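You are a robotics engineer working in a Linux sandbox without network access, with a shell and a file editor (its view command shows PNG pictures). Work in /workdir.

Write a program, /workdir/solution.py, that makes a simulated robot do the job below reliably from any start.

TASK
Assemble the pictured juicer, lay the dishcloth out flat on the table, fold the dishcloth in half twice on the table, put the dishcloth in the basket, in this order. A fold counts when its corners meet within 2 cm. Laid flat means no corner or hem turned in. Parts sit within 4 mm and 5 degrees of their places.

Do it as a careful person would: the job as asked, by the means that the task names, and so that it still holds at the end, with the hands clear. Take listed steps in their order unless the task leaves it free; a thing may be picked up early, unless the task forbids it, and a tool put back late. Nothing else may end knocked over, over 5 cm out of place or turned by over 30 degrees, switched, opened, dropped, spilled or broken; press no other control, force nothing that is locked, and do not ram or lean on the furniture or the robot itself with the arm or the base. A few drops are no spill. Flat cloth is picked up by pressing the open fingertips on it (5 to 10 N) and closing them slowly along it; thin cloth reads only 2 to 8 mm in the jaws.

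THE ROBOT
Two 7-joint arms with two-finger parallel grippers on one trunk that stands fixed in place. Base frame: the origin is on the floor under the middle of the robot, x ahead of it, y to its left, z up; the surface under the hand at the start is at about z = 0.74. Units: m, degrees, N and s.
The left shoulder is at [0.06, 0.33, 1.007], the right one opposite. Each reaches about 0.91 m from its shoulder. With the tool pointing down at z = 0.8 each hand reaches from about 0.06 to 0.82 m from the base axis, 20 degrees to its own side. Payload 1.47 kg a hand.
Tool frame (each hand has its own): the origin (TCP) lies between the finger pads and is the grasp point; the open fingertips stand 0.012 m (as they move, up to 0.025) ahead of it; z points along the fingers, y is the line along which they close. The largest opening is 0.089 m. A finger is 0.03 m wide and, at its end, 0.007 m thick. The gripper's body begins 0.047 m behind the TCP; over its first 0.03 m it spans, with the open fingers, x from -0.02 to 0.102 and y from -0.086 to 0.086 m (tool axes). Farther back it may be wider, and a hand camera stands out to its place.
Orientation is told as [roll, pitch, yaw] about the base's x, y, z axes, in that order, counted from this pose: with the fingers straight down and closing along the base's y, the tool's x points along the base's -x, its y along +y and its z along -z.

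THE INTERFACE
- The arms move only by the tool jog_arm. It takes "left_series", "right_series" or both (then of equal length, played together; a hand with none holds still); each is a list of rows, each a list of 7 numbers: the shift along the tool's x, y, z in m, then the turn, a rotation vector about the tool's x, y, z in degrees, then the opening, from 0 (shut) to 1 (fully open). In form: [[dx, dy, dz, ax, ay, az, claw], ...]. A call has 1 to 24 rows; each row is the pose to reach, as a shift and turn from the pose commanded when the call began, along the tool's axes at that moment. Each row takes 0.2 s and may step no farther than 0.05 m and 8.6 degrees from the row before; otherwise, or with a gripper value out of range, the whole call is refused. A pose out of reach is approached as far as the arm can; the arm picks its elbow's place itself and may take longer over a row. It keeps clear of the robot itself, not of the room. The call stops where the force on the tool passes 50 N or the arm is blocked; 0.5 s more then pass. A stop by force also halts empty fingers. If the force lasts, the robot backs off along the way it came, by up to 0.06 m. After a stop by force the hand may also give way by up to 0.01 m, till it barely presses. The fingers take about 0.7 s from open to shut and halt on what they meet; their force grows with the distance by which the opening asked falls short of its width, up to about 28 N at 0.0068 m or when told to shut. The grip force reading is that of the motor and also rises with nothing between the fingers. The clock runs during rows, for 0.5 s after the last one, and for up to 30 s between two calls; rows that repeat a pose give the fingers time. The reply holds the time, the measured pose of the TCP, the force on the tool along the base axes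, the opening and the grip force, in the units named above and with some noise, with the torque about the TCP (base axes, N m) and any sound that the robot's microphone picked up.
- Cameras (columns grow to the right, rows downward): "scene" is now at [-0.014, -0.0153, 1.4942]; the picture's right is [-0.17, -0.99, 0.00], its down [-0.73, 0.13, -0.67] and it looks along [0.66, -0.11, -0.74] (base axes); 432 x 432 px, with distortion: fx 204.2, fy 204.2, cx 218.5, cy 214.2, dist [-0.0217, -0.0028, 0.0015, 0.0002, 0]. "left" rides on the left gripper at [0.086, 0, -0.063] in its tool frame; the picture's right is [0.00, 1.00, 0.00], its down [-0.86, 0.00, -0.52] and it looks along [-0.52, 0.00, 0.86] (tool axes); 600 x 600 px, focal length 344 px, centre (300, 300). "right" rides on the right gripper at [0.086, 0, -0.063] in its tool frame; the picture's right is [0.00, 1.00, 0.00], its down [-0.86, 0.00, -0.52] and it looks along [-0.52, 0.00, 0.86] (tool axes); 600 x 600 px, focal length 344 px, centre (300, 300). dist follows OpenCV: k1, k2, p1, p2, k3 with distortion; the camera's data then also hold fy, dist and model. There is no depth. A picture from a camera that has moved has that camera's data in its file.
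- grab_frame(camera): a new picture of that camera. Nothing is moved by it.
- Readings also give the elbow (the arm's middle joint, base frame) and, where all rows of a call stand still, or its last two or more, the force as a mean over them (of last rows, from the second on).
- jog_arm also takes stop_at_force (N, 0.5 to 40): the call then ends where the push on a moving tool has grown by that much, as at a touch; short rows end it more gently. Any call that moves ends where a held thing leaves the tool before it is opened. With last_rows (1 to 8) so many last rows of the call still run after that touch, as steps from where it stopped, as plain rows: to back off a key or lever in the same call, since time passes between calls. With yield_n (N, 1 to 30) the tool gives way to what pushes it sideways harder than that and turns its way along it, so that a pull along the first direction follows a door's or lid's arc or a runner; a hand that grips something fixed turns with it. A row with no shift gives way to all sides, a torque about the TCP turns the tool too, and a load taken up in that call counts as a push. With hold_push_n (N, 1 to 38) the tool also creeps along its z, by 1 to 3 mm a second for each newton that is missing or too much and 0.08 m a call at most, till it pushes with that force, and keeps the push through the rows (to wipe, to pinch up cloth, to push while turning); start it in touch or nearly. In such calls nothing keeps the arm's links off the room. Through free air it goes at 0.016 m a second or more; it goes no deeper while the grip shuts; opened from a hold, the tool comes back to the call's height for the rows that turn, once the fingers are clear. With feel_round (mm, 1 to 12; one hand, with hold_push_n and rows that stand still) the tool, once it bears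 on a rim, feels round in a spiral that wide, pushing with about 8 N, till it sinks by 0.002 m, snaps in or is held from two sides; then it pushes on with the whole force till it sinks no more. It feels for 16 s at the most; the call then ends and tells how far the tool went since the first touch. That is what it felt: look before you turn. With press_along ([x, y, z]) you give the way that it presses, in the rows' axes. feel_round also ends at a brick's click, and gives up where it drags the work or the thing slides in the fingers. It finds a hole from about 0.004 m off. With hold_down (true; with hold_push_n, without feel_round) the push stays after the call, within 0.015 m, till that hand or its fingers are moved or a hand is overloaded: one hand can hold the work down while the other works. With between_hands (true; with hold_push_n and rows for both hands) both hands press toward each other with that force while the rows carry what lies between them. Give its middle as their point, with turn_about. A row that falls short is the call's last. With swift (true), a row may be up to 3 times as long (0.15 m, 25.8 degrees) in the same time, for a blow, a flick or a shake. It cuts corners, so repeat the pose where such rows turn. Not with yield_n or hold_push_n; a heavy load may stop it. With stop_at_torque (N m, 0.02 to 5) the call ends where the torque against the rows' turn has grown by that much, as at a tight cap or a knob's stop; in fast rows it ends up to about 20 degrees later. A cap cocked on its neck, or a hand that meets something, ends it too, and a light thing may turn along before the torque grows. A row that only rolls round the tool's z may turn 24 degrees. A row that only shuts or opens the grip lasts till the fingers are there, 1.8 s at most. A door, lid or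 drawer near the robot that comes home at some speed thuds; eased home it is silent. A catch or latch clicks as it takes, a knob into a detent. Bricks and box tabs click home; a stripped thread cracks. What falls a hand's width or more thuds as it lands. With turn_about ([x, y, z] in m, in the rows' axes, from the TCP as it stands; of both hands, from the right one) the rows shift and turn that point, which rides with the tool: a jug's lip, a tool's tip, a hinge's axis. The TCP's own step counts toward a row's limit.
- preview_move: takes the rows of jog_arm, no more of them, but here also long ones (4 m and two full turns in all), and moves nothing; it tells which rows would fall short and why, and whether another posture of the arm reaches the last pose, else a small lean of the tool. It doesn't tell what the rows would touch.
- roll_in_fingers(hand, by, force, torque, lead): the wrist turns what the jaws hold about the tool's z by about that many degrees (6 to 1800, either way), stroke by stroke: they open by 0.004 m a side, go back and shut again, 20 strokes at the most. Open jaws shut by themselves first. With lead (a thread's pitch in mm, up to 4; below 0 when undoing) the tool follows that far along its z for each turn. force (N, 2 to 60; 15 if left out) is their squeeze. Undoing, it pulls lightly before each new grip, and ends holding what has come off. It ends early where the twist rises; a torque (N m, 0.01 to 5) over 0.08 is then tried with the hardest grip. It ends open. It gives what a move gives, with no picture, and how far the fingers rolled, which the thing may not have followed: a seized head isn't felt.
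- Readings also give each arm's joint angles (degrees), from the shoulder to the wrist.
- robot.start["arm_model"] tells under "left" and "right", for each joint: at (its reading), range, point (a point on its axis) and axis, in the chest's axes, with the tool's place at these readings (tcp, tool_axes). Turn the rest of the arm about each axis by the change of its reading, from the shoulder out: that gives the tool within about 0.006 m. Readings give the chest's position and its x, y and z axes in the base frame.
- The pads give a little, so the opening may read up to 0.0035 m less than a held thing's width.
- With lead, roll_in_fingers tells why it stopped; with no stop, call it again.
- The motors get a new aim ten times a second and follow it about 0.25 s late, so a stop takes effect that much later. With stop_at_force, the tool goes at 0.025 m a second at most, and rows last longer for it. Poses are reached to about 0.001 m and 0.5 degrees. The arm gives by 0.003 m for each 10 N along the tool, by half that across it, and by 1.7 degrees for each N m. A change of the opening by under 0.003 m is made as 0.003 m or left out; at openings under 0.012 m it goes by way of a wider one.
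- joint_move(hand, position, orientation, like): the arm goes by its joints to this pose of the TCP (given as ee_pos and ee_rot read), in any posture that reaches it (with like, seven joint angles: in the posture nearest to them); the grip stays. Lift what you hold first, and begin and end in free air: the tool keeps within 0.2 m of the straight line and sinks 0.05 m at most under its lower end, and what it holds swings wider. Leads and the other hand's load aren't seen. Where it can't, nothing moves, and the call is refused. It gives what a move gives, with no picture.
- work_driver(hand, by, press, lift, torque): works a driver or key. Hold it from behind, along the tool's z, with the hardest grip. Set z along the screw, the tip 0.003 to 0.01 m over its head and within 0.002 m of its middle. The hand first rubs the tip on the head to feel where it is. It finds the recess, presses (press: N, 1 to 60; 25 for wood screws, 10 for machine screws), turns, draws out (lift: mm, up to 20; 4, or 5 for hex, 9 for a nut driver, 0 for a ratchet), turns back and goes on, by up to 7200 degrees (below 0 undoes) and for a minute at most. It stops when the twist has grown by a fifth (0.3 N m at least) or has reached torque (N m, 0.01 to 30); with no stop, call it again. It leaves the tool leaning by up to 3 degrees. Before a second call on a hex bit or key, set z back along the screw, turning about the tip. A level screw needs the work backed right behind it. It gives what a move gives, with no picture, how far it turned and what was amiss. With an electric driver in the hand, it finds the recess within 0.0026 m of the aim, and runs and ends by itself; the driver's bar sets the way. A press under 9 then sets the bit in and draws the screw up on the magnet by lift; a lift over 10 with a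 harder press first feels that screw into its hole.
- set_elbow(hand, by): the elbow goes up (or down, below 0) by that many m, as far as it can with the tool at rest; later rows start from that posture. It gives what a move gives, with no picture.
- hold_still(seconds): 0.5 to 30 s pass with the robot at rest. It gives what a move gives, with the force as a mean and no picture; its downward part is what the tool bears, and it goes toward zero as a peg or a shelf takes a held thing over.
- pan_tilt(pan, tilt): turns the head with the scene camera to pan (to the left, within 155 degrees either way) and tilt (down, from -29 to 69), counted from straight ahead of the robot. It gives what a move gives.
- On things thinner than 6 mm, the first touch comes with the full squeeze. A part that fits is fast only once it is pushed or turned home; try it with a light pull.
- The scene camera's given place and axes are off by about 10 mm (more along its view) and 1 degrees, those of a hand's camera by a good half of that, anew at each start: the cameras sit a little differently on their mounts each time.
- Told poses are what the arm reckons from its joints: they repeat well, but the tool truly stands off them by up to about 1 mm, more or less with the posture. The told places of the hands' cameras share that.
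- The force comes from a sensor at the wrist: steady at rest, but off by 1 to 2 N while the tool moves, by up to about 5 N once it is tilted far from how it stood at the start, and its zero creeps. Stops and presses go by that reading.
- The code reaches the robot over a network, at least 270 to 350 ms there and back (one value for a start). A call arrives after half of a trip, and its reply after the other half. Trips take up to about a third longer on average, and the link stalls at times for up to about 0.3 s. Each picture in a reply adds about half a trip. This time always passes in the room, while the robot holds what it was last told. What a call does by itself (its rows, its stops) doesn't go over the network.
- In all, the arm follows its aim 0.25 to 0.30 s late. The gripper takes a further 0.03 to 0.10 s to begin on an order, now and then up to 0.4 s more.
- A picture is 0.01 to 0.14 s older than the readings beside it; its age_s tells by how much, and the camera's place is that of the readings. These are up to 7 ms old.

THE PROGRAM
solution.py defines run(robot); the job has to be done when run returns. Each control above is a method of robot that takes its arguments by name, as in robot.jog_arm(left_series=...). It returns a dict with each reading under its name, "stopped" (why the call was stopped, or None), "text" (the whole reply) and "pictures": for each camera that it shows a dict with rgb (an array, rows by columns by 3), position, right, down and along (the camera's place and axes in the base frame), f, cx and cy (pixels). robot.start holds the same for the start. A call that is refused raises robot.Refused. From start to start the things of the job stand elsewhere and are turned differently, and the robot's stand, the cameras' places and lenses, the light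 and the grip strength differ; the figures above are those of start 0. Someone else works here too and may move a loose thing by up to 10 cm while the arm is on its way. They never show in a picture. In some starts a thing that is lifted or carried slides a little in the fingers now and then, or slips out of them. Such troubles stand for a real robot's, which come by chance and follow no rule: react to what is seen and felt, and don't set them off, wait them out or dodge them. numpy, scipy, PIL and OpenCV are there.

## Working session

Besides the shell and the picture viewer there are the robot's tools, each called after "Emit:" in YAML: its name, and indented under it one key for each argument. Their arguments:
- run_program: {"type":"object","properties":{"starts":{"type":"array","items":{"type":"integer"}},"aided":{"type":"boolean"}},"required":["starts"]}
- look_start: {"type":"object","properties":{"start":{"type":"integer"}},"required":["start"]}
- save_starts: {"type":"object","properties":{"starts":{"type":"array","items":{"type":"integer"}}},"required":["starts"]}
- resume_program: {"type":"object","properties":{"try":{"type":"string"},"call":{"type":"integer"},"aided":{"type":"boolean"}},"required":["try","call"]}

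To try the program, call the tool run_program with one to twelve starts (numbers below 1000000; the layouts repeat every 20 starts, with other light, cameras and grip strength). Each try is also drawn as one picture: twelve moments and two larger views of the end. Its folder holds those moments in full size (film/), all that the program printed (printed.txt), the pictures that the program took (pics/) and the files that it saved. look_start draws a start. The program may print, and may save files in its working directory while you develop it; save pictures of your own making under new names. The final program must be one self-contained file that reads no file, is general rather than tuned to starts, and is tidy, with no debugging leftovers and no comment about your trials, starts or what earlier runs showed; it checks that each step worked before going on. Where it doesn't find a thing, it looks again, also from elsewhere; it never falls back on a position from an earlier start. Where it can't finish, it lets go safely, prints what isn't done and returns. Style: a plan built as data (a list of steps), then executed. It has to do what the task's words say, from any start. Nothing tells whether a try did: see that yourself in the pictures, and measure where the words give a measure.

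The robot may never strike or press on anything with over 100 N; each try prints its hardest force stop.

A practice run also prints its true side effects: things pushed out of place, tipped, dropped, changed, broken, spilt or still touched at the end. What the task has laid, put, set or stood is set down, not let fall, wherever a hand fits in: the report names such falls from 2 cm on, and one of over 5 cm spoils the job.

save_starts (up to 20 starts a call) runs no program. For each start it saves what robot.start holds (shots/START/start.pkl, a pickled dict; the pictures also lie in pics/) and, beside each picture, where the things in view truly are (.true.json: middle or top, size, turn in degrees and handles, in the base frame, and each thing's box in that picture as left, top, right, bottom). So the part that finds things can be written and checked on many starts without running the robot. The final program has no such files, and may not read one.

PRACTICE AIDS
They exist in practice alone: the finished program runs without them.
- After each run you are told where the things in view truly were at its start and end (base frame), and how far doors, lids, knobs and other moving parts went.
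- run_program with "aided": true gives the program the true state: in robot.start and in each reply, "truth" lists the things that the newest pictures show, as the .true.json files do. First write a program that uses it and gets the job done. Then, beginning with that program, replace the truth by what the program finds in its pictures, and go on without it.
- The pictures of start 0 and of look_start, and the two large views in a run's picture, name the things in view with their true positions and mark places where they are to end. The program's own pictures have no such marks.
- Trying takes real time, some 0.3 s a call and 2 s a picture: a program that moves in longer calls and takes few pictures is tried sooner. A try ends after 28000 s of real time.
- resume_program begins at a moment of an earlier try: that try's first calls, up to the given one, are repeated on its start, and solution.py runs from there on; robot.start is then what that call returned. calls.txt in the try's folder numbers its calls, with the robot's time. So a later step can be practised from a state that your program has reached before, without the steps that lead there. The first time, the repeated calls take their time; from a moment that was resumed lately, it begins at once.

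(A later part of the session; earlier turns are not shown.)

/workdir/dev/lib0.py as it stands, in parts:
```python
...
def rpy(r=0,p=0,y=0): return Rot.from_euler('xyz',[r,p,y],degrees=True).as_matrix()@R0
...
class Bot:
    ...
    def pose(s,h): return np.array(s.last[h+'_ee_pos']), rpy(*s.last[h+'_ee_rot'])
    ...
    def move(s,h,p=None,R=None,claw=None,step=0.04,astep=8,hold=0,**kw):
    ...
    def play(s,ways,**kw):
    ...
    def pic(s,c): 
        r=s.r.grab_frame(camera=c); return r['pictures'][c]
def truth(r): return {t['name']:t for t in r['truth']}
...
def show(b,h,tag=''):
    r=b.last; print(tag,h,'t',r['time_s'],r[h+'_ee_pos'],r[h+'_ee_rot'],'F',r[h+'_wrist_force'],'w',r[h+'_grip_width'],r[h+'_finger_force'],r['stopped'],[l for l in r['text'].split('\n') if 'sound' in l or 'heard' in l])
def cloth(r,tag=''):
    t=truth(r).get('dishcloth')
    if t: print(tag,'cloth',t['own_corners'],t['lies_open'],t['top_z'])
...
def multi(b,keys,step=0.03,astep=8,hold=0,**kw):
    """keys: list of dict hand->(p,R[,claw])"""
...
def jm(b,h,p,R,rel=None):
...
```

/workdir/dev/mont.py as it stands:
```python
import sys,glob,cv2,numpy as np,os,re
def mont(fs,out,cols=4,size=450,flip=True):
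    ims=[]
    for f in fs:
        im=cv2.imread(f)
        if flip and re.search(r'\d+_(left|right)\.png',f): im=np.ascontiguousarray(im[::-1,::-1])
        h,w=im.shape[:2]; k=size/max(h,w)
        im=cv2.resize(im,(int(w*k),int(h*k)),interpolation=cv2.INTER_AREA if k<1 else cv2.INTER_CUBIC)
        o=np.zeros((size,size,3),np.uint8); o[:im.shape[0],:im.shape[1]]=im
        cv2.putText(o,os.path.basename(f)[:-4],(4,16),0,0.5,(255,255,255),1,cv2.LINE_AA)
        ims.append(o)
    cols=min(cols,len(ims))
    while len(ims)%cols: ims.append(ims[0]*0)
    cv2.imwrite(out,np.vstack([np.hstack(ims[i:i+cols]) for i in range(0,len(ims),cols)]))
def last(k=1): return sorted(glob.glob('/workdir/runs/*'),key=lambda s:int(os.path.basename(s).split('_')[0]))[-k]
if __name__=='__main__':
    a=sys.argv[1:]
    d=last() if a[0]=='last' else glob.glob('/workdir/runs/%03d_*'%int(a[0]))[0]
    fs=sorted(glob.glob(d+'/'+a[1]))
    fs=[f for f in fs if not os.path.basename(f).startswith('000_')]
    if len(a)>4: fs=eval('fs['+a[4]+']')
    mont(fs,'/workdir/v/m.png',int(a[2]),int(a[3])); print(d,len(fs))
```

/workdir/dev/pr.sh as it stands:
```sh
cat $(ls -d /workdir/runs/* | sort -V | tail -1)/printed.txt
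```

Emit:
run_program:
  starts: [9]
  aided: true

```text
start 9: the program ran to its end; ended at 67 s after 33 calls; force stops 0; side effects: none; picture: runs/005_start9/film.png
truly, at the start (base frame, m): juicer stand middle [0.295, 0.149, 0.754], turned 10.0 degrees; juice cup middle [0.473, 0.539, 0.781], turned 5.0 degrees; pip strainer middle [0.298, 0.548, 0.757], turned -95.0 degrees; pulp sieve middle [0.498, 0.202, 0.753], turned -2.0 degrees; lemon cone middle [0.35, 0.423, 0.771], turned -95.0 degrees; dust dome middle [0.465, 0.394, 0.778], turned -95.0 degrees; lime cone middle [0.286, 0.381, 0.761], turned -95.0 degrees; dome grip middle [0.257, 0.447, 0.755], turned -95.0 degrees; dishcloth middle [0.376, -0.181, 0.755], its own corners [[0.505, -0.173, 0.741], [0.451, -0.309, 0.741], [0.264, -0.155, 0.741], [0.333, -0.008, 0.741]], 42% lying open; table top [0.585, 0.365, 0.74], turned 90.0 degrees; linen tray top [0.695, -0.234, 0.745], turned -62.0 degrees; draining tray middle [0.38, 0.473, 0.746], turned -95.0 degrees; leaflet middle [0.713, 0.235, 0.873], turned -91.0 degrees; basket middle [0.695, -0.234, 0.76], turned -62.0 degrees
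truly, at the end (base frame, m): juicer stand middle [0.295, 0.149, 0.754], turned 10.0 degrees; juice cup middle [0.473, 0.539, 0.781], turned 5.0 degrees; pip strainer middle [0.298, 0.548, 0.757], turned -95.0 degrees; pulp sieve middle [0.498, 0.202, 0.753], turned -2.0 degrees; lemon cone middle [0.35, 0.423, 0.771], turned -95.0 degrees; dust dome middle [0.465, 0.394, 0.778], turned -95.0 degrees; lime cone middle [0.286, 0.381, 0.761], turned -95.0 degrees; dome grip middle [0.257, 0.447, 0.755], turned -95.0 degrees; dishcloth middle [0.349, -0.203, 0.744], its own corners [[0.49, -0.08, 0.741], [0.478, -0.332, 0.741], [0.209, -0.402, 0.743], [0.221, -0.04, 0.741]], 83% lying open; table top [0.585, 0.365, 0.74], turned 90.0 degrees; linen tray top [0.695, -0.234, 0.745], turned -62.0 degrees; draining tray middle [0.38, 0.473, 0.746], turned -95.0 degrees; basket middle [0.695, -0.234, 0.76], turned -62.0 degrees; leaflet middle [0.713, 0.235, 0.873], turned -91.0 degrees
7, -0.1, 59.6, -133.8] [0.33, 0.0498, 0.95] 6.1 None
pinched right t 17.1 [0.4914, -0.1847, 0.7691] [-0.1, 0.4, 179.8] F [0.2, -0.6, 6.1] w 0.0015 26.1 None []
 cloth [[0.545, -0.149, 0.765], [0.444, -0.312, 0.742], [0.265, -0.157, 0.741], [0.321, -0.007, 0.741]] 0.47 0.806
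pinched left t 32.0 [0.3346, -0.0296, 0.7659] [-0.3, -0.1, 0.0] F [1.1, 0.2, 6.3] w 0.0025 12.6 None []
 left t 37.1 [0.2391, -0.2005, 1.1347] [-34.6, -0.1, 0.1] F [0.4, 0.5, -0.2] w 0.0025 12.3 None []
 right t 37.1 [0.4811, -0.1999, 1.137] [-0.1, -0.5, -179.8] F [-0.9, 0.0, 0.0] w 0.0015 26.4 None []
 cloth [[0.498, -0.179, 1.086], [0.488, -0.224, 0.781], [0.202, -0.22, 0.774], [0.227, -0.212, 1.105]] 0.09 1.126
 left t 40.5 [0.2441, -0.1989, 1.1353] [-34.6, -0.4, 0.7] F [5.8, 1.0, -0.1] w 0.0025 13.1 None []
 right t 40.5 [0.4999, -0.1998, 1.136] [-0.1, -0.9, -179.6] F [-6.0, -0.1, 0.1] w 0.0015 26.0 None []
 cloth [[0.507, -0.166, 1.098], [0.506, -0.207, 0.785], [0.219, -0.219, 0.779], [0.232, -0.21, 1.106]] 0.1 1.126
 left t 44.3 [0.2309, -0.4201, 1.144] [-54.7, -0.1, 0.4] F [2.5, 0.8, -0.3] w 0.0025 12.7 None []
 right t 44.3 [0.4816, -0.4199, 1.1466] [-0.1, -0.7, -179.8] F [-2.6, -0.2, 0.2] w 0.0015 25.8 None []
 cloth [[0.49, -0.392, 1.098], [0.48, -0.405, 0.795], [0.194, -0.417, 0.797], [0.219, -0.441, 1.12]] 0.1 1.141
 left t 49.4 [0.2289, -0.1989, 0.8951] [-35.0, 0.0, 0.3] F [1.6, 0.3, 0.3] w 0.0025 13.1 None []
 right t 49.4 [0.4793, -0.1997, 0.8967] [19.9, -0.3, -179.9] F [-1.5, 0.1, -0.1] w 0.0015 26.3 None []
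 cloth [[0.489, -0.188, 0.844], [0.476, -0.394, 0.741], [0.206, -0.388, 0.743], [0.217, -0.211, 0.866]] 0.54 0.886
 left t 53.4 [0.2285, -0.0383, 0.7682] [-34.6, 0.0, 0.3] F [1.5, 0.3, 0.2] w 0.0025 12.6 None []
 right t 53.4 [0.478, -0.0403, 0.7686] [35.3, -0.6, -179.9] F [-1.7, 0.2, 0.8] w 0.0015 25.8 None []
 cloth [[0.486, -0.067, 0.741], [0.478, -0.332, 0.741], [0.209, -0.402, 0.743], [0.218, -0.054, 0.741]] 0.83 0.771
 cloth [[0.49, -0.08, 0.741], [0.478, -0.332, 0.741], [0.209, -0.402, 0.743], [0.219, -0.046, 0.741]] 0.82 0.77
 cloth [[0.49, -0.08, 0.741], [0.478, -0.332, 0.741], [0.209, -0.402, 0.743], [0.221, -0.04, 0.741]] 0.83 0.77
{'name': 'dishcloth', 'centre': [0.349, -0.203, 0.744], 'corners': [[0.205, -0.05, 0.759], [0.209, -0.402, 0.743], [0.488, -0.339, 0.754], [0.478, -0.06, 0.75]], 'top_z': 0.77, 'own_corners': [[0.49, -0.08, 0.741], [0.478, -0.332, 0.741], [0.209, -0.402, 0.743], [0.221, -0.04, 0.741]], 'lies_open': 0.83}
wall 163.29272413253784
```

```bash
cd /workdir; python3 dev/mont.py last 'pics/*.png' 5 380; sh dev/pr.sh | head -30
```

```text
/workdir/runs/005_start9 15
jm right [ 10.  -3.   0. 123.  -0.  60.  10.] 0.0 [3.4, -3.2, 6.8, 123.5, 0.3, 59.6, 10.0] [0.5, -0.2503, 0.9497] 4.0 None
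jm left [  46.  -14.    0.  135.   -0.   60. -134.] 0.0 [46.1, -14.2, 0.1, 134.7, -0.1, 59.6, -133.8] [0.33, 0.0498, 0.95] 6.1 None
pinched right t 17.1 [0.4914, -0.1847, 0.7691] [-0.1, 0.4, 179.8] F [0.2, -0.6, 6.1] w 0.0015 26.1 None []
 cloth [[0.545, -0.149, 0.765], [0.444, -0.312, 0.742], [0.265, -0.157, 0.741], [0.321, -0.007, 0.741]] 0.47 0.806
pinched left t 32.0 [0.3346, -0.0296, 0.7659] [-0.3, -0.1, 0.0] F [1.1, 0.2, 6.3] w 0.0025 12.6 None []
 left t 37.1 [0.2391, -0.2005, 1.1347] [-34.6, -0.1, 0.1] F [0.4, 0.5, -0.2] w 0.0025 12.3 None []
 right t 37.1 [0.4811, -0.1999, 1.137] [-0.1, -0.5, -179.8] F [-0.9, 0.0, 0.0] w 0.0015 26.4 None []
 cloth [[0.498, -0.179, 1.086], [0.488, -0.224, 0.781], [0.202, -0.22, 0.774], [0.227, -0.212, 1.105]] 0.09 1.126
 left t 40.5 [0.2441, -0.1989, 1.1353] [-34.6, -0.4, 0.7] F [5.8, 1.0, -0.1] w 0.0025 13.1 None []
 right t 40.5 [0.4999, -0.1998, 1.136] [-0.1, -0.9, -179.6] F [-6.0, -0.1, 0.1] w 0.0015 26.0 None []
 cloth [[0.507, -0.166, 1.098], [0.506, -0.207, 0.785], [0.219, -0.219, 0.779], [0.232, -0.21, 1.106]] 0.1 1.126
 left t 44.3 [0.2309, -0.4201, 1.144] [-54.7, -0.1, 0.4] F [2.5, 0.8, -0.3] w 0.0025 12.7 None []
 right t 44.3 [0.4816, -0.4199, 1.1466] [-0.1, -0.7, -179.8] F [-2.6, -0.2, 0.2] w 0.0015 25.8 None []
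 cloth [[0.49, -0.392, 1.098], [0.48, -0.405, 0.795], [0.194, -0.417, 0.797], [0.219, -0.441, 1.12]] 0.1 1.141
 left t 49.4 [0.2289, -0.1989, 0.8951] [-35.0, 0.0, 0.3] F [1.6, 0.3, 0.3] w 0.0025 13.1 None []
 right t 49.4 [0.4793, -0.1997, 0.8967] [19.9, -0.3, -179.9] F [-1.5, 0.1, -0.1] w 0.0015 26.3 None []
 cloth [[0.489, -0.188, 0.844], [0.476, -0.394, 0.741], [0.206, -0.388, 0.743], [0.217, -0.211, 0.866]] 0.54 0.886
 left t 53.4 [0.2285, -0.0383, 0.7682] [-34.6, 0.0, 0.3] F [1.5, 0.3, 0.2] w 0.0025 12.6 None []
 right t 53.4 [0.478, -0.0403, 0.7686] [35.3, -0.6, -179.9] F [-1.7, 0.2, 0.8] w 0.0015 25.8 None []
 cloth [[0.486, -0.067, 0.741], [0.478, -0.332, 0.741], [0.209, -0.402, 0.743], [0.218, -0.054, 0.741]] 0.83 0.771
 cloth [[0.49, -0.08, 0.741], [0.478, -0.332, 0.741], [0.209, -0.402, 0.743], [0.219, -0.046, 0.741]] 0.82 0.77
 cloth [[0.49, -0.08, 0.741], [0.478, -0.332, 0.741], [0.209, -0.402, 0.743], [0.221, -0.04, 0.741]] 0.83 0.77
{'name': 'dishcloth', 'centre': [0.349, -0.203, 0.744], 'corners': [[0.205, -0.05, 0.759], [0.209, -0.402, 0.743], [0.488, -0.339, 0.754], [0.478, -0.06, 0.75]], 'top_z': 0.77, 'own_corners': [[0.49, -0.08, 0.741], [0.478, -0.332, 0.741], [0.209, -0.402, 0.743], [0.221, -0.04, 0.741]], 'lies_open': 0.83}
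wall 163.29272413253784
```

View /workdir/v/m.png

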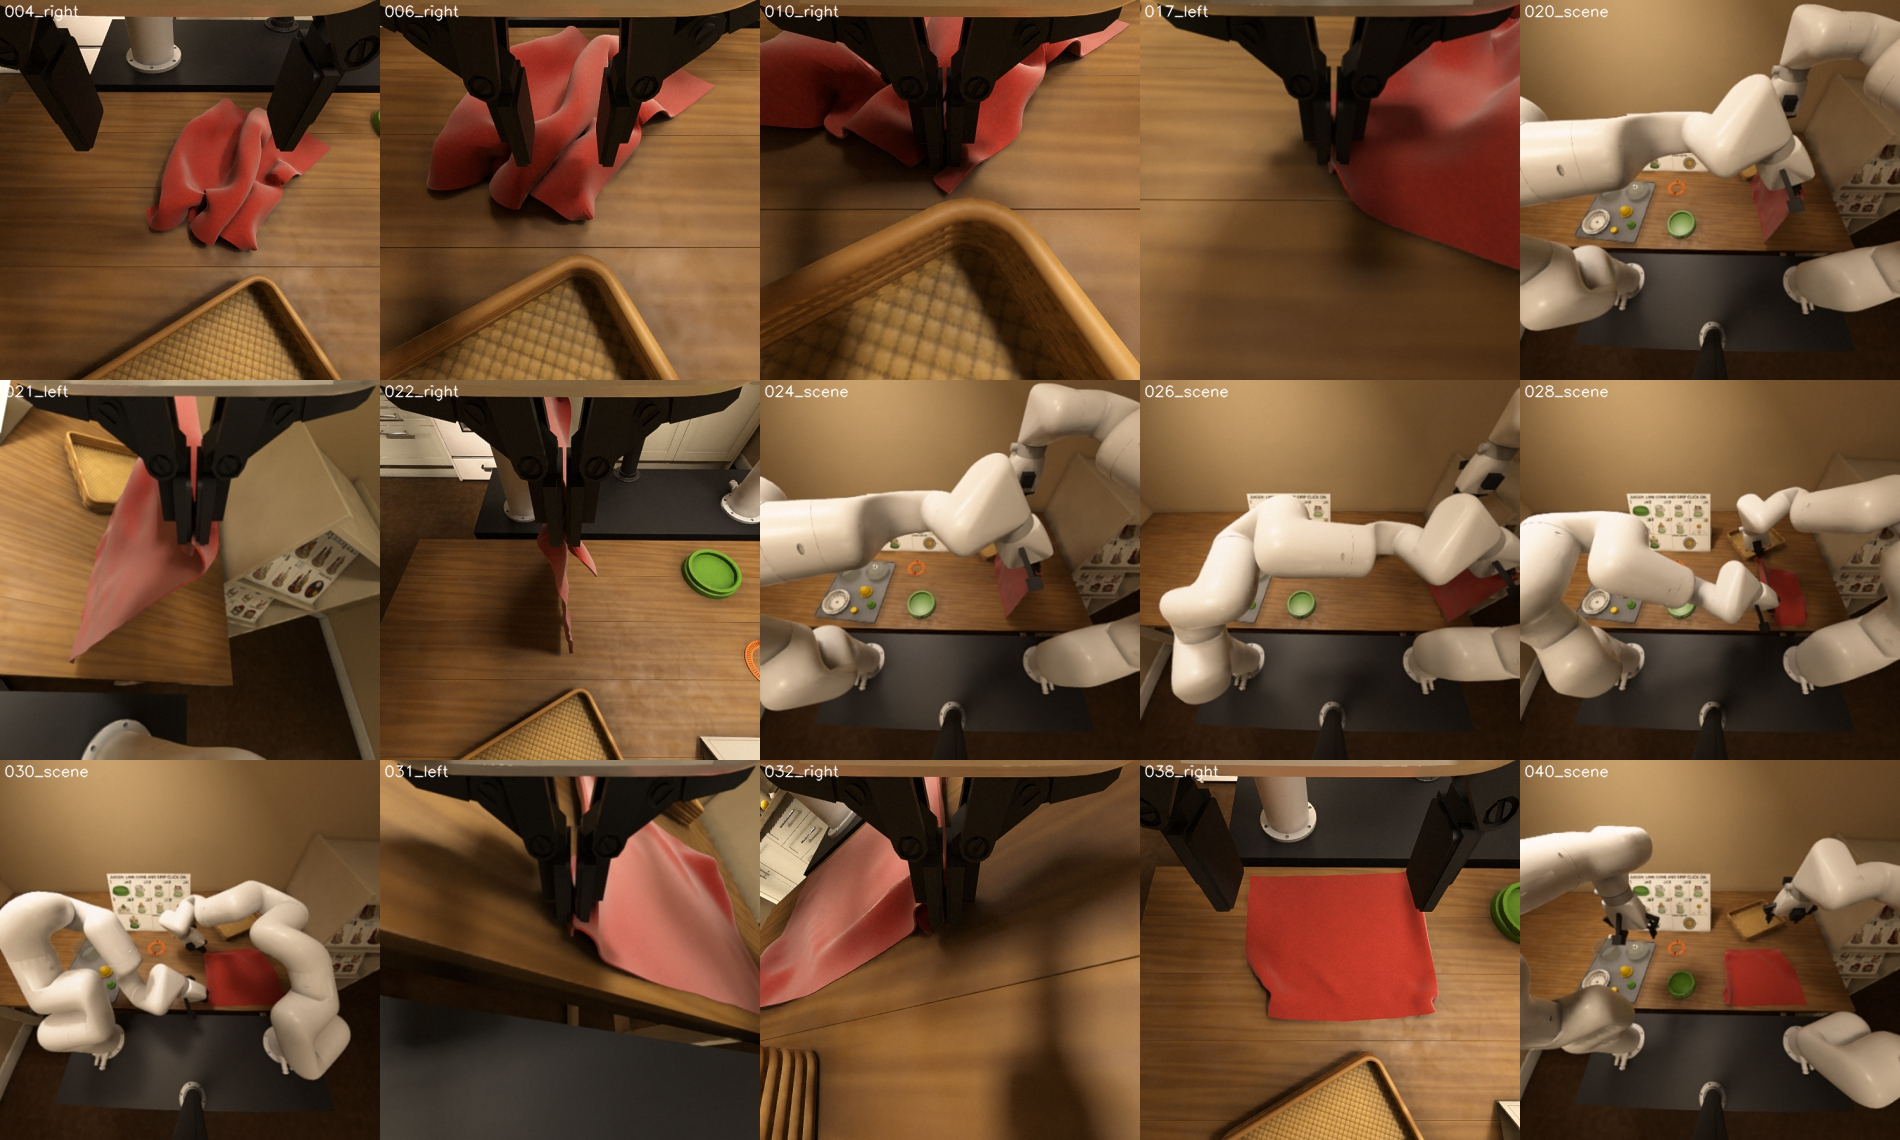

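```bash
cd /workdir; cat >> dev/lib0.py <<'EOF'
def project(pic,P):
    d=np.asarray(P,float)-pic['position']
    z=d@np.array(pic['along']); x=d@np.array(pic['right'])/z; y=d@np.array(pic['down'])/z
    if 'dist' in pic:
        k1,k2,p1,p2,k3=pic['dist']; r=x*x+y*y; g=1+r*(k1+r*(k2+r*k3))
        x,y=x*g+2*p1*x*y+p2*(r+2*x*x),y*g+p1*(r+2*y*y)+2*p2*x*y
    return np.stack([pic['f']*x+pic['cx'],pic.get('fy',pic['f'])*y+pic['cy']],-1)
def ortho(pic,x0,x1,y0,y1,z=0.741,res=0.001):
    X,Y=np.meshgrid(np.arange(x1,x0,-res),np.arange(y1,y0,-res),indexing='ij')
    uv=project(pic,np.stack([X,Y,np.full_like(X,z)],-1)).astype(np.float32)
    return cv2.remap(pic['rgb'],uv[...,0],uv[...,1],cv2.INTER_LINEAR)
def load(f):
    import json
    p={k:(np.array(v) if isinstance(v,list) else v) for k,v in json.load(open(f[:-4]+'.json')).items()}
    p['rgb']=np.ascontiguousarray(cv2.imread(f)[:,:,::-1]); return p
EOF
python3 -c "
exec(open('dev/lib0.py').read())
p=load('runs/005_start9/pics/038_right.png')
o=ortho(p,0.15,0.6,-0.5,0.05,res=0.0006)[:,:,::-1].copy()
for c in [[0.49, -0.08, 0.741], [0.478, -0.332, 0.741], [0.209, -0.402, 0.743], [0.221, -0.04, 0.741]]:
    cv2.circle(o,(int((0.05-c[1])/0.0006),int((0.6-c[0])/0.0006)),4,(255,255,0),1)
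cv2.imwrite('v/a.png',o)
"
```

```text
(no output)
```

View /workdir/v/a.png

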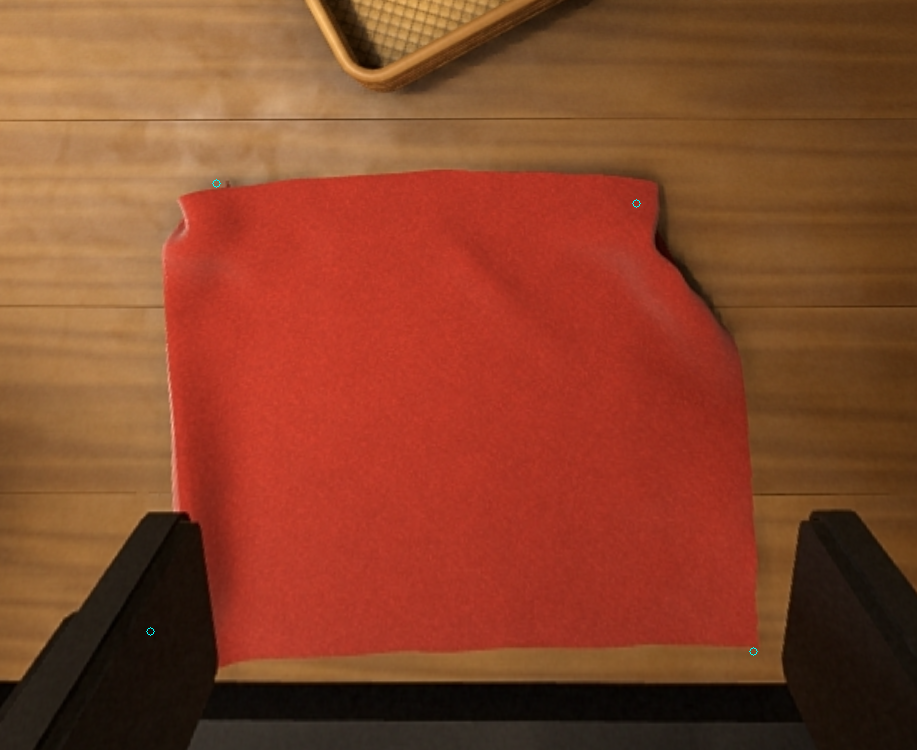

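```bash
cd /workdir; cat >> dev/lib0.py <<'EOF'
def corners(b): return np.array(truth(b.last)['dishcloth']['own_corners'])
def yaw_of(v): return math.degrees(math.atan2(v[1],v[0]))
EOF
cat dev/lib0.py > solution.py; cat >> solution.py <<'EOF'
def run(robot):
    b=Bot(robot); h='right'
    np.set_printoptions(precision=1,suppress=True)
    print([k for k in robot.start])
    for w,a,bb,ang in [(30,0,15,0),(24,0,15,0),(30,8,15,0),(20,-2,15,0),(30,8,8,45),(36,15,15,45)]:
        c=corners(b)[2]
        p=c+np.array([bb,a,0])/1000
        R=rpy(0,0,-90-90-ang)
        b.move(h,[p[0],p[1],0.80],R,claw=w/89,hold=1)
        b.move(h,[p[0],p[1],0.768],R,hold=0)
        p,R=b.cmd[h]; t=b.last['time_s']
        b.play({h:[(p,R,w/89)]*3+[(p,R,c) for c in np.linspace(w/89,0,8)]+[(p,R,0)]*2},hold_push_n=7); show(b,h,'pinched %s %.1f'%((w,a,bb,ang),b.last['time_s']-t))
        z=b.cmd[h][0][2]
        print('  corner rel',(corners(b)[2]-b.pose(h)[0])*1000)
        b.move(h,[p[0],p[1]+0.02,0.82],R,step=0.02); show(b,h,'  lifted')
        print('  corner rel',(corners(b)[2]-b.pose(h)[0])*1000)
        b.pic(h)
        multi(b,[{h:([p[0],p[1]-0.005,0.79],R)},{h:([p[0],p[1],0.77],R)}],step=0.02)
        b.move(h,claw=0.35,hold=3)
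        b.move(h,[p[0],p[1],0.82],R)
        print('  moved',(corners(b)[2]-c)*1000,truth(b.last)['dishcloth']['lies_open'])
        b.pic(h)
EOF
```

```text
(no output)
```

Emit:
resume_program:
  try: "runs/005_start9"
  call: 33
  aided: true

```text
start 9: the program ran to its end; ended at 172 s after 54 calls; force stops 0; side effects: none; picture: runs/006_start9/film.png
truly, at the start (base frame, m): juicer stand middle [0.295, 0.149, 0.754], turned 10.0 degrees; juice cup middle [0.473, 0.539, 0.781], turned 5.0 degrees; pip strainer middle [0.298, 0.548, 0.757], turned -95.0 degrees; pulp sieve middle [0.498, 0.202, 0.753], turned -2.0 degrees; lemon cone middle [0.35, 0.423, 0.771], turned -95.0 degrees; dust dome middle [0.465, 0.394, 0.778], turned -95.0 degrees; lime cone middle [0.286, 0.381, 0.761], turned -95.0 degrees; dome grip middle [0.257, 0.447, 0.755], turned -95.0 degrees; dishcloth middle [0.376, -0.181, 0.755], its own corners [[0.505, -0.173, 0.741], [0.451, -0.309, 0.741], [0.264, -0.155, 0.741], [0.333, -0.008, 0.741]], 42% lying open; table top [0.585, 0.365, 0.74], turned 90.0 degrees; linen tray top [0.695, -0.234, 0.745], turned -62.0 degrees; draining tray middle [0.38, 0.473, 0.746], turned -95.0 degrees; leaflet middle [0.713, 0.235, 0.873], turned -91.0 degrees; basket middle [0.695, -0.234, 0.76], turned -62.0 degrees
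truly, at the end (base frame, m): juicer stand middle [0.295, 0.149, 0.754], turned 10.0 degrees; juice cup middle [0.473, 0.539, 0.781], turned 5.0 degrees; pip strainer middle [0.298, 0.548, 0.757], turned -95.0 degrees; pulp sieve middle [0.498, 0.202, 0.753], turned -2.0 degrees; lemon cone middle [0.35, 0.423, 0.771], turned -95.0 degrees; dust dome middle [0.465, 0.394, 0.778], turned -95.0 degrees; lime cone middle [0.286, 0.381, 0.761], turned -95.0 degrees; dome grip middle [0.257, 0.447, 0.755], turned -95.0 degrees; dishcloth middle [0.323, -0.255, 0.744], its own corners [[0.463, -0.087, 0.741], [0.449, -0.383, 0.741], [0.202, -0.454, 0.747], [0.19, -0.074, 0.741]], 85% lying open; table top [0.585, 0.365, 0.74], turned 90.0 degrees; linen tray top [0.695, -0.234, 0.745], turned -62.0 degrees; draining tray middle [0.38, 0.473, 0.746], turned -95.0 degrees; leaflet middle [0.713, 0.235, 0.873], turned -91.0 degrees
['stopped', 'text', 'time_s', 'left_ee_pos', 'left_ee_rot', 'left_wrist_force', 'left_torque', 'left_grip_width', 'left_finger_force', 'left_joint angles', 'left_elbow', 'right_ee_pos', 'right_ee_rot', 'right_wrist_force', 'right_torque', 'right_grip_width', 'right_finger_force', 'right_joint angles', 'right_elbow', 'chest position', 'chest axes', 'head pan, tilt', 'taken', 'truth', 'pictures', 'arm_model']
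pinched (30, 0, 15, 0) 4.2 right t 75.5 [0.2252, -0.4024, 0.7657] [0.0, 0.3, 179.9] F [-0.2, 0.6, 7.8] w 0.0 21.3 None []
  corner rel [-16.2  -4.6 -25.7]
  lifted right t 77.1 [0.2238, -0.3817, 0.8183] [0.2, 0.1, 179.9] F [-0.4, 0.1, 0.1] w 0.0 21.6 None []
  corner rel [-12.8 -28.3 -74.3]
  moved [ 2. -8.  1.] 0.85
pinched (24, 0, 15, 0) 8.7 right t 94.5 [0.2255, -0.4092, 0.7658] [0.3, 0.0, -179.8] F [-1.3, 0.7, 7.3] w 0.0 8.3 None []
  corner rel [-14.5  -4.8 -25.8]
  lifted right t 96.0 [0.226, -0.3902, 0.8188] [-0.1, 0.1, -179.8] F [-0.2, 0.2, -0.1] w 0.0 8.3 None []
  corner rel [-13.  -28.8 -74.8]
  moved [  1. -10.   0.] 0.86
pinched (30, 8, 15, 0) 4.8 right t 109.8 [0.2268, -0.4125, 0.766] [-0.3, 0.0, 179.7] F [0.3, 1.0, 4.2] w 0.0019 25.6 None []
  corner rel [-12.8   0.5 -11. ]
  lifted right t 111.3 [0.2262, -0.3916, 0.8185] [0.1, 0.0, -179.9] F [-0.3, 0.1, 0.2] w 0.0019 25.4 None []
  corner rel [-12.2  -0.4 -10.5]
  moved [  0. -10.   3.] 0.85
pinched (20, -2, 15, 0) 8.8 right t 129.2 [0.227, -0.4315, 0.7659] [0.0, 0.0, -179.7] F [-1.2, -0.1, 6.9] w 0.0012 0.1 None []
  corner rel [-15.   -3.5 -25.9]
  lifted right t 130.8 [0.2263, -0.4117, 0.8176] [0.2, 0.2, 179.8] F [-0.4, 0.2, 0.5] w 0.0 21.4 None []
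  corner rel [-14.3 -23.3 -72.6]
  moved [ 0. -6. -1.] 0.86
pinched (30, 8, 8, 45) 8.6 right t 149.2 [0.2194, -0.4278, 0.7661] [-0.1, 0.0, 134.9] F [-1.0, 0.4, 4.8] w 0.0 1.6 None []
  corner rel [ -2.4  -0.2 -25.1]
  lifted right t 150.7 [0.2192, -0.4079, 0.8179] [0.3, 0.0, 135.0] F [-0.5, 0.4, 0.0] w 0.0 0.1 None []
  corner rel [-14.2 -33.1 -70.9]
  moved [-7. -5.  1.] 0.86
pinched (36, 15, 15, 45) 3.9 right t 163.4 [0.2203, -0.4256, 0.7659] [0.1, 0.2, 135.0] F [-1.7, 0.4, 6.9] w 0.0012 25.7 None []
  corner rel [ -2.3  -2.4 -24.9]
  lifted right t 165.0 [0.2191, -0.4059, 0.8182] [0.0, -0.2, 135.0] F [-0.3, 0.1, 0.3] w 0.0009 26.0 None []
  corner rel [-29.1 -14.1 -33.2]
  moved [ -3. -13.   0.] 0.85
```

```bash
cd /workdir; python3 dev/mont.py last 'pics/*.png' 6 300 -12:; sh dev/pr.sh | head -12
```

```text
/workdir/runs/006_start9 12
['stopped', 'text', 'time_s', 'left_ee_pos', 'left_ee_rot', 'left_wrist_force', 'left_torque', 'left_grip_width', 'left_finger_force', 'left_joint angles', 'left_elbow', 'right_ee_pos', 'right_ee_rot', 'right_wrist_force', 'right_torque', 'right_grip_width', 'right_finger_force', 'right_joint angles', 'right_elbow', 'chest position', 'chest axes', 'head pan, tilt', 'taken', 'truth', 'pictures', 'arm_model']
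pinched (30, 0, 15, 0) 4.2 right t 75.5 [0.2252, -0.4024, 0.7657] [0.0, 0.3, 179.9] F [-0.2, 0.6, 7.8] w 0.0 21.3 None []
  corner rel [-16.2  -4.6 -25.7]
  lifted right t 77.1 [0.2238, -0.3817, 0.8183] [0.2, 0.1, 179.9] F [-0.4, 0.1, 0.1] w 0.0 21.6 None []
  corner rel [-12.8 -28.3 -74.3]
  moved [ 2. -8.  1.] 0.85
pinched (24, 0, 15, 0) 8.7 right t 94.5 [0.2255, -0.4092, 0.7658] [0.3, 0.0, -179.8] F [-1.3, 0.7, 7.3] w 0.0 8.3 None []
  corner rel [-14.5  -4.8 -25.8]
  lifted right t 96.0 [0.226, -0.3902, 0.8188] [-0.1, 0.1, -179.8] F [-0.2, 0.2, -0.1] w 0.0 8.3 None []
  corner rel [-13.  -28.8 -74.8]
  moved [  1. -10.   0.] 0.86
pinched (30, 8, 15, 0) 4.8 right t 109.8 [0.2268, -0.4125, 0.766] [-0.3, 0.0, 179.7] F [0.3, 1.0, 4.2] w 0.0019 25.6 None []
```

View /workdir/v/m.png

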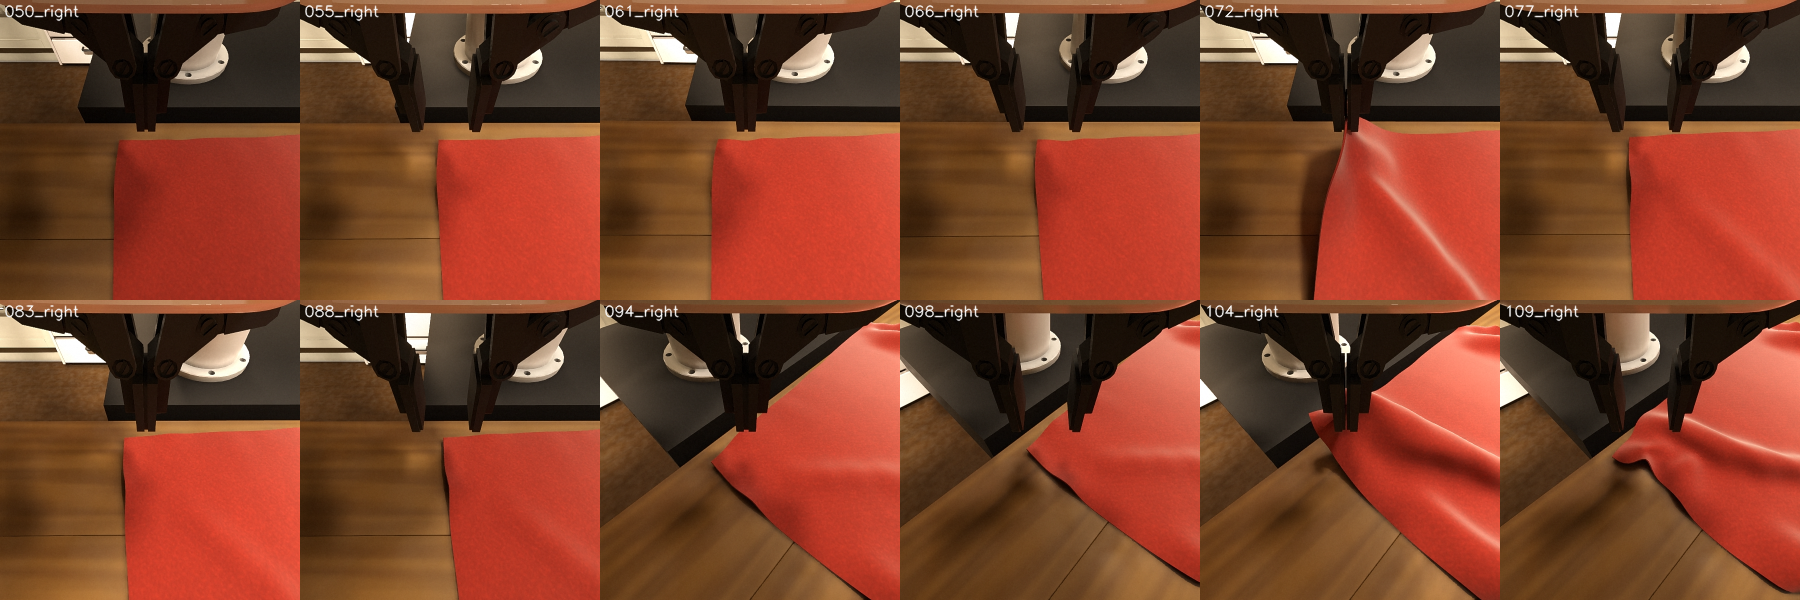

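```bash
cd /workdir
cat >> dev/lib0.py <<'EOF'
CAM=np.array([0.086,0,-0.063]); ALONG=np.array([-0.517,0,0.856])
def view(target,dist,yaw,off=0,side=0):
    """camera looks at target; off=0 straight down, off=31 tool upright"""
    R=Rot.from_euler('z',yaw,degrees=True).as_matrix()@rpy(side,31.1-off,0)
    return np.array(target,float)-dist*(R@ALONG)-R@CAM,R
EOF
cat dev/lib0.py > solution.py; cat >> solution.py <<'EOF'
def run(robot):
    b=Bot(robot); t0=time.time()
    T=truth(robot.start)
    jm(b,'right',[0.3,-0.55,1.1],rpy(0,0,180))
    for tgt,d,yaw,off,side in [((0.45,0.3),0.44,40,31,0),((0.48,0.25),0.42,90,10,0),((0.45,0.35),0.42,180,0,0),((0.52,0.2),0.45,180,-25,0),((0.45,0.2),0.42,260,10,0)]:
        jm(b,'left',*view([*tgt,0.74],d,yaw,off,side)); b.pic('left')
    T.update(truth(b.last))
    for n in ['juice cup','dust dome','pulp sieve','juicer stand','lemon cone','dome grip','pip strainer']:
        c=np.array(T[n]['centre'])
        p,R=view(c,0.22,200 if n!='pulp sieve' else 250,10)
        b.move('left',p,R,step=0.048,astep=8.5); b.pic('left')
    b.move('left',b.cmd['left'][0]+[0,0,0.15])
    jm(b,'left',[0.3,0.55,1.1],rpy(0,0,180))
    for tgt,d,yaw,off,side in [((0.45,-0.3),0.42,180,0,0),((0.6,-0.15),0.47,180,-25,0),((0.5,-0.1),0.42,100,10,0),((0.5,-0.15),0.42,260,10,0),((0.55,-0.1),0.46,320,31,0)]:
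        jm(b,'right',*view([*tgt,0.74],d,yaw,off,side)); b.pic('right')
    c=np.array(T['dishcloth']['centre'])
    jm(b,'right',*view(c+[0.03,0.03,0],0.33,180,0)); b.pic('right')
    C=np.array(T['dishcloth']['own_corners'])
    b.move('right',*view(C[0],0.2,180,15)); b.pic('right')
    pickle.dump(T,open('truth.pkl','wb'))
    print('wall',time.time()-t0)
EOF
```

```text
(no output)
```

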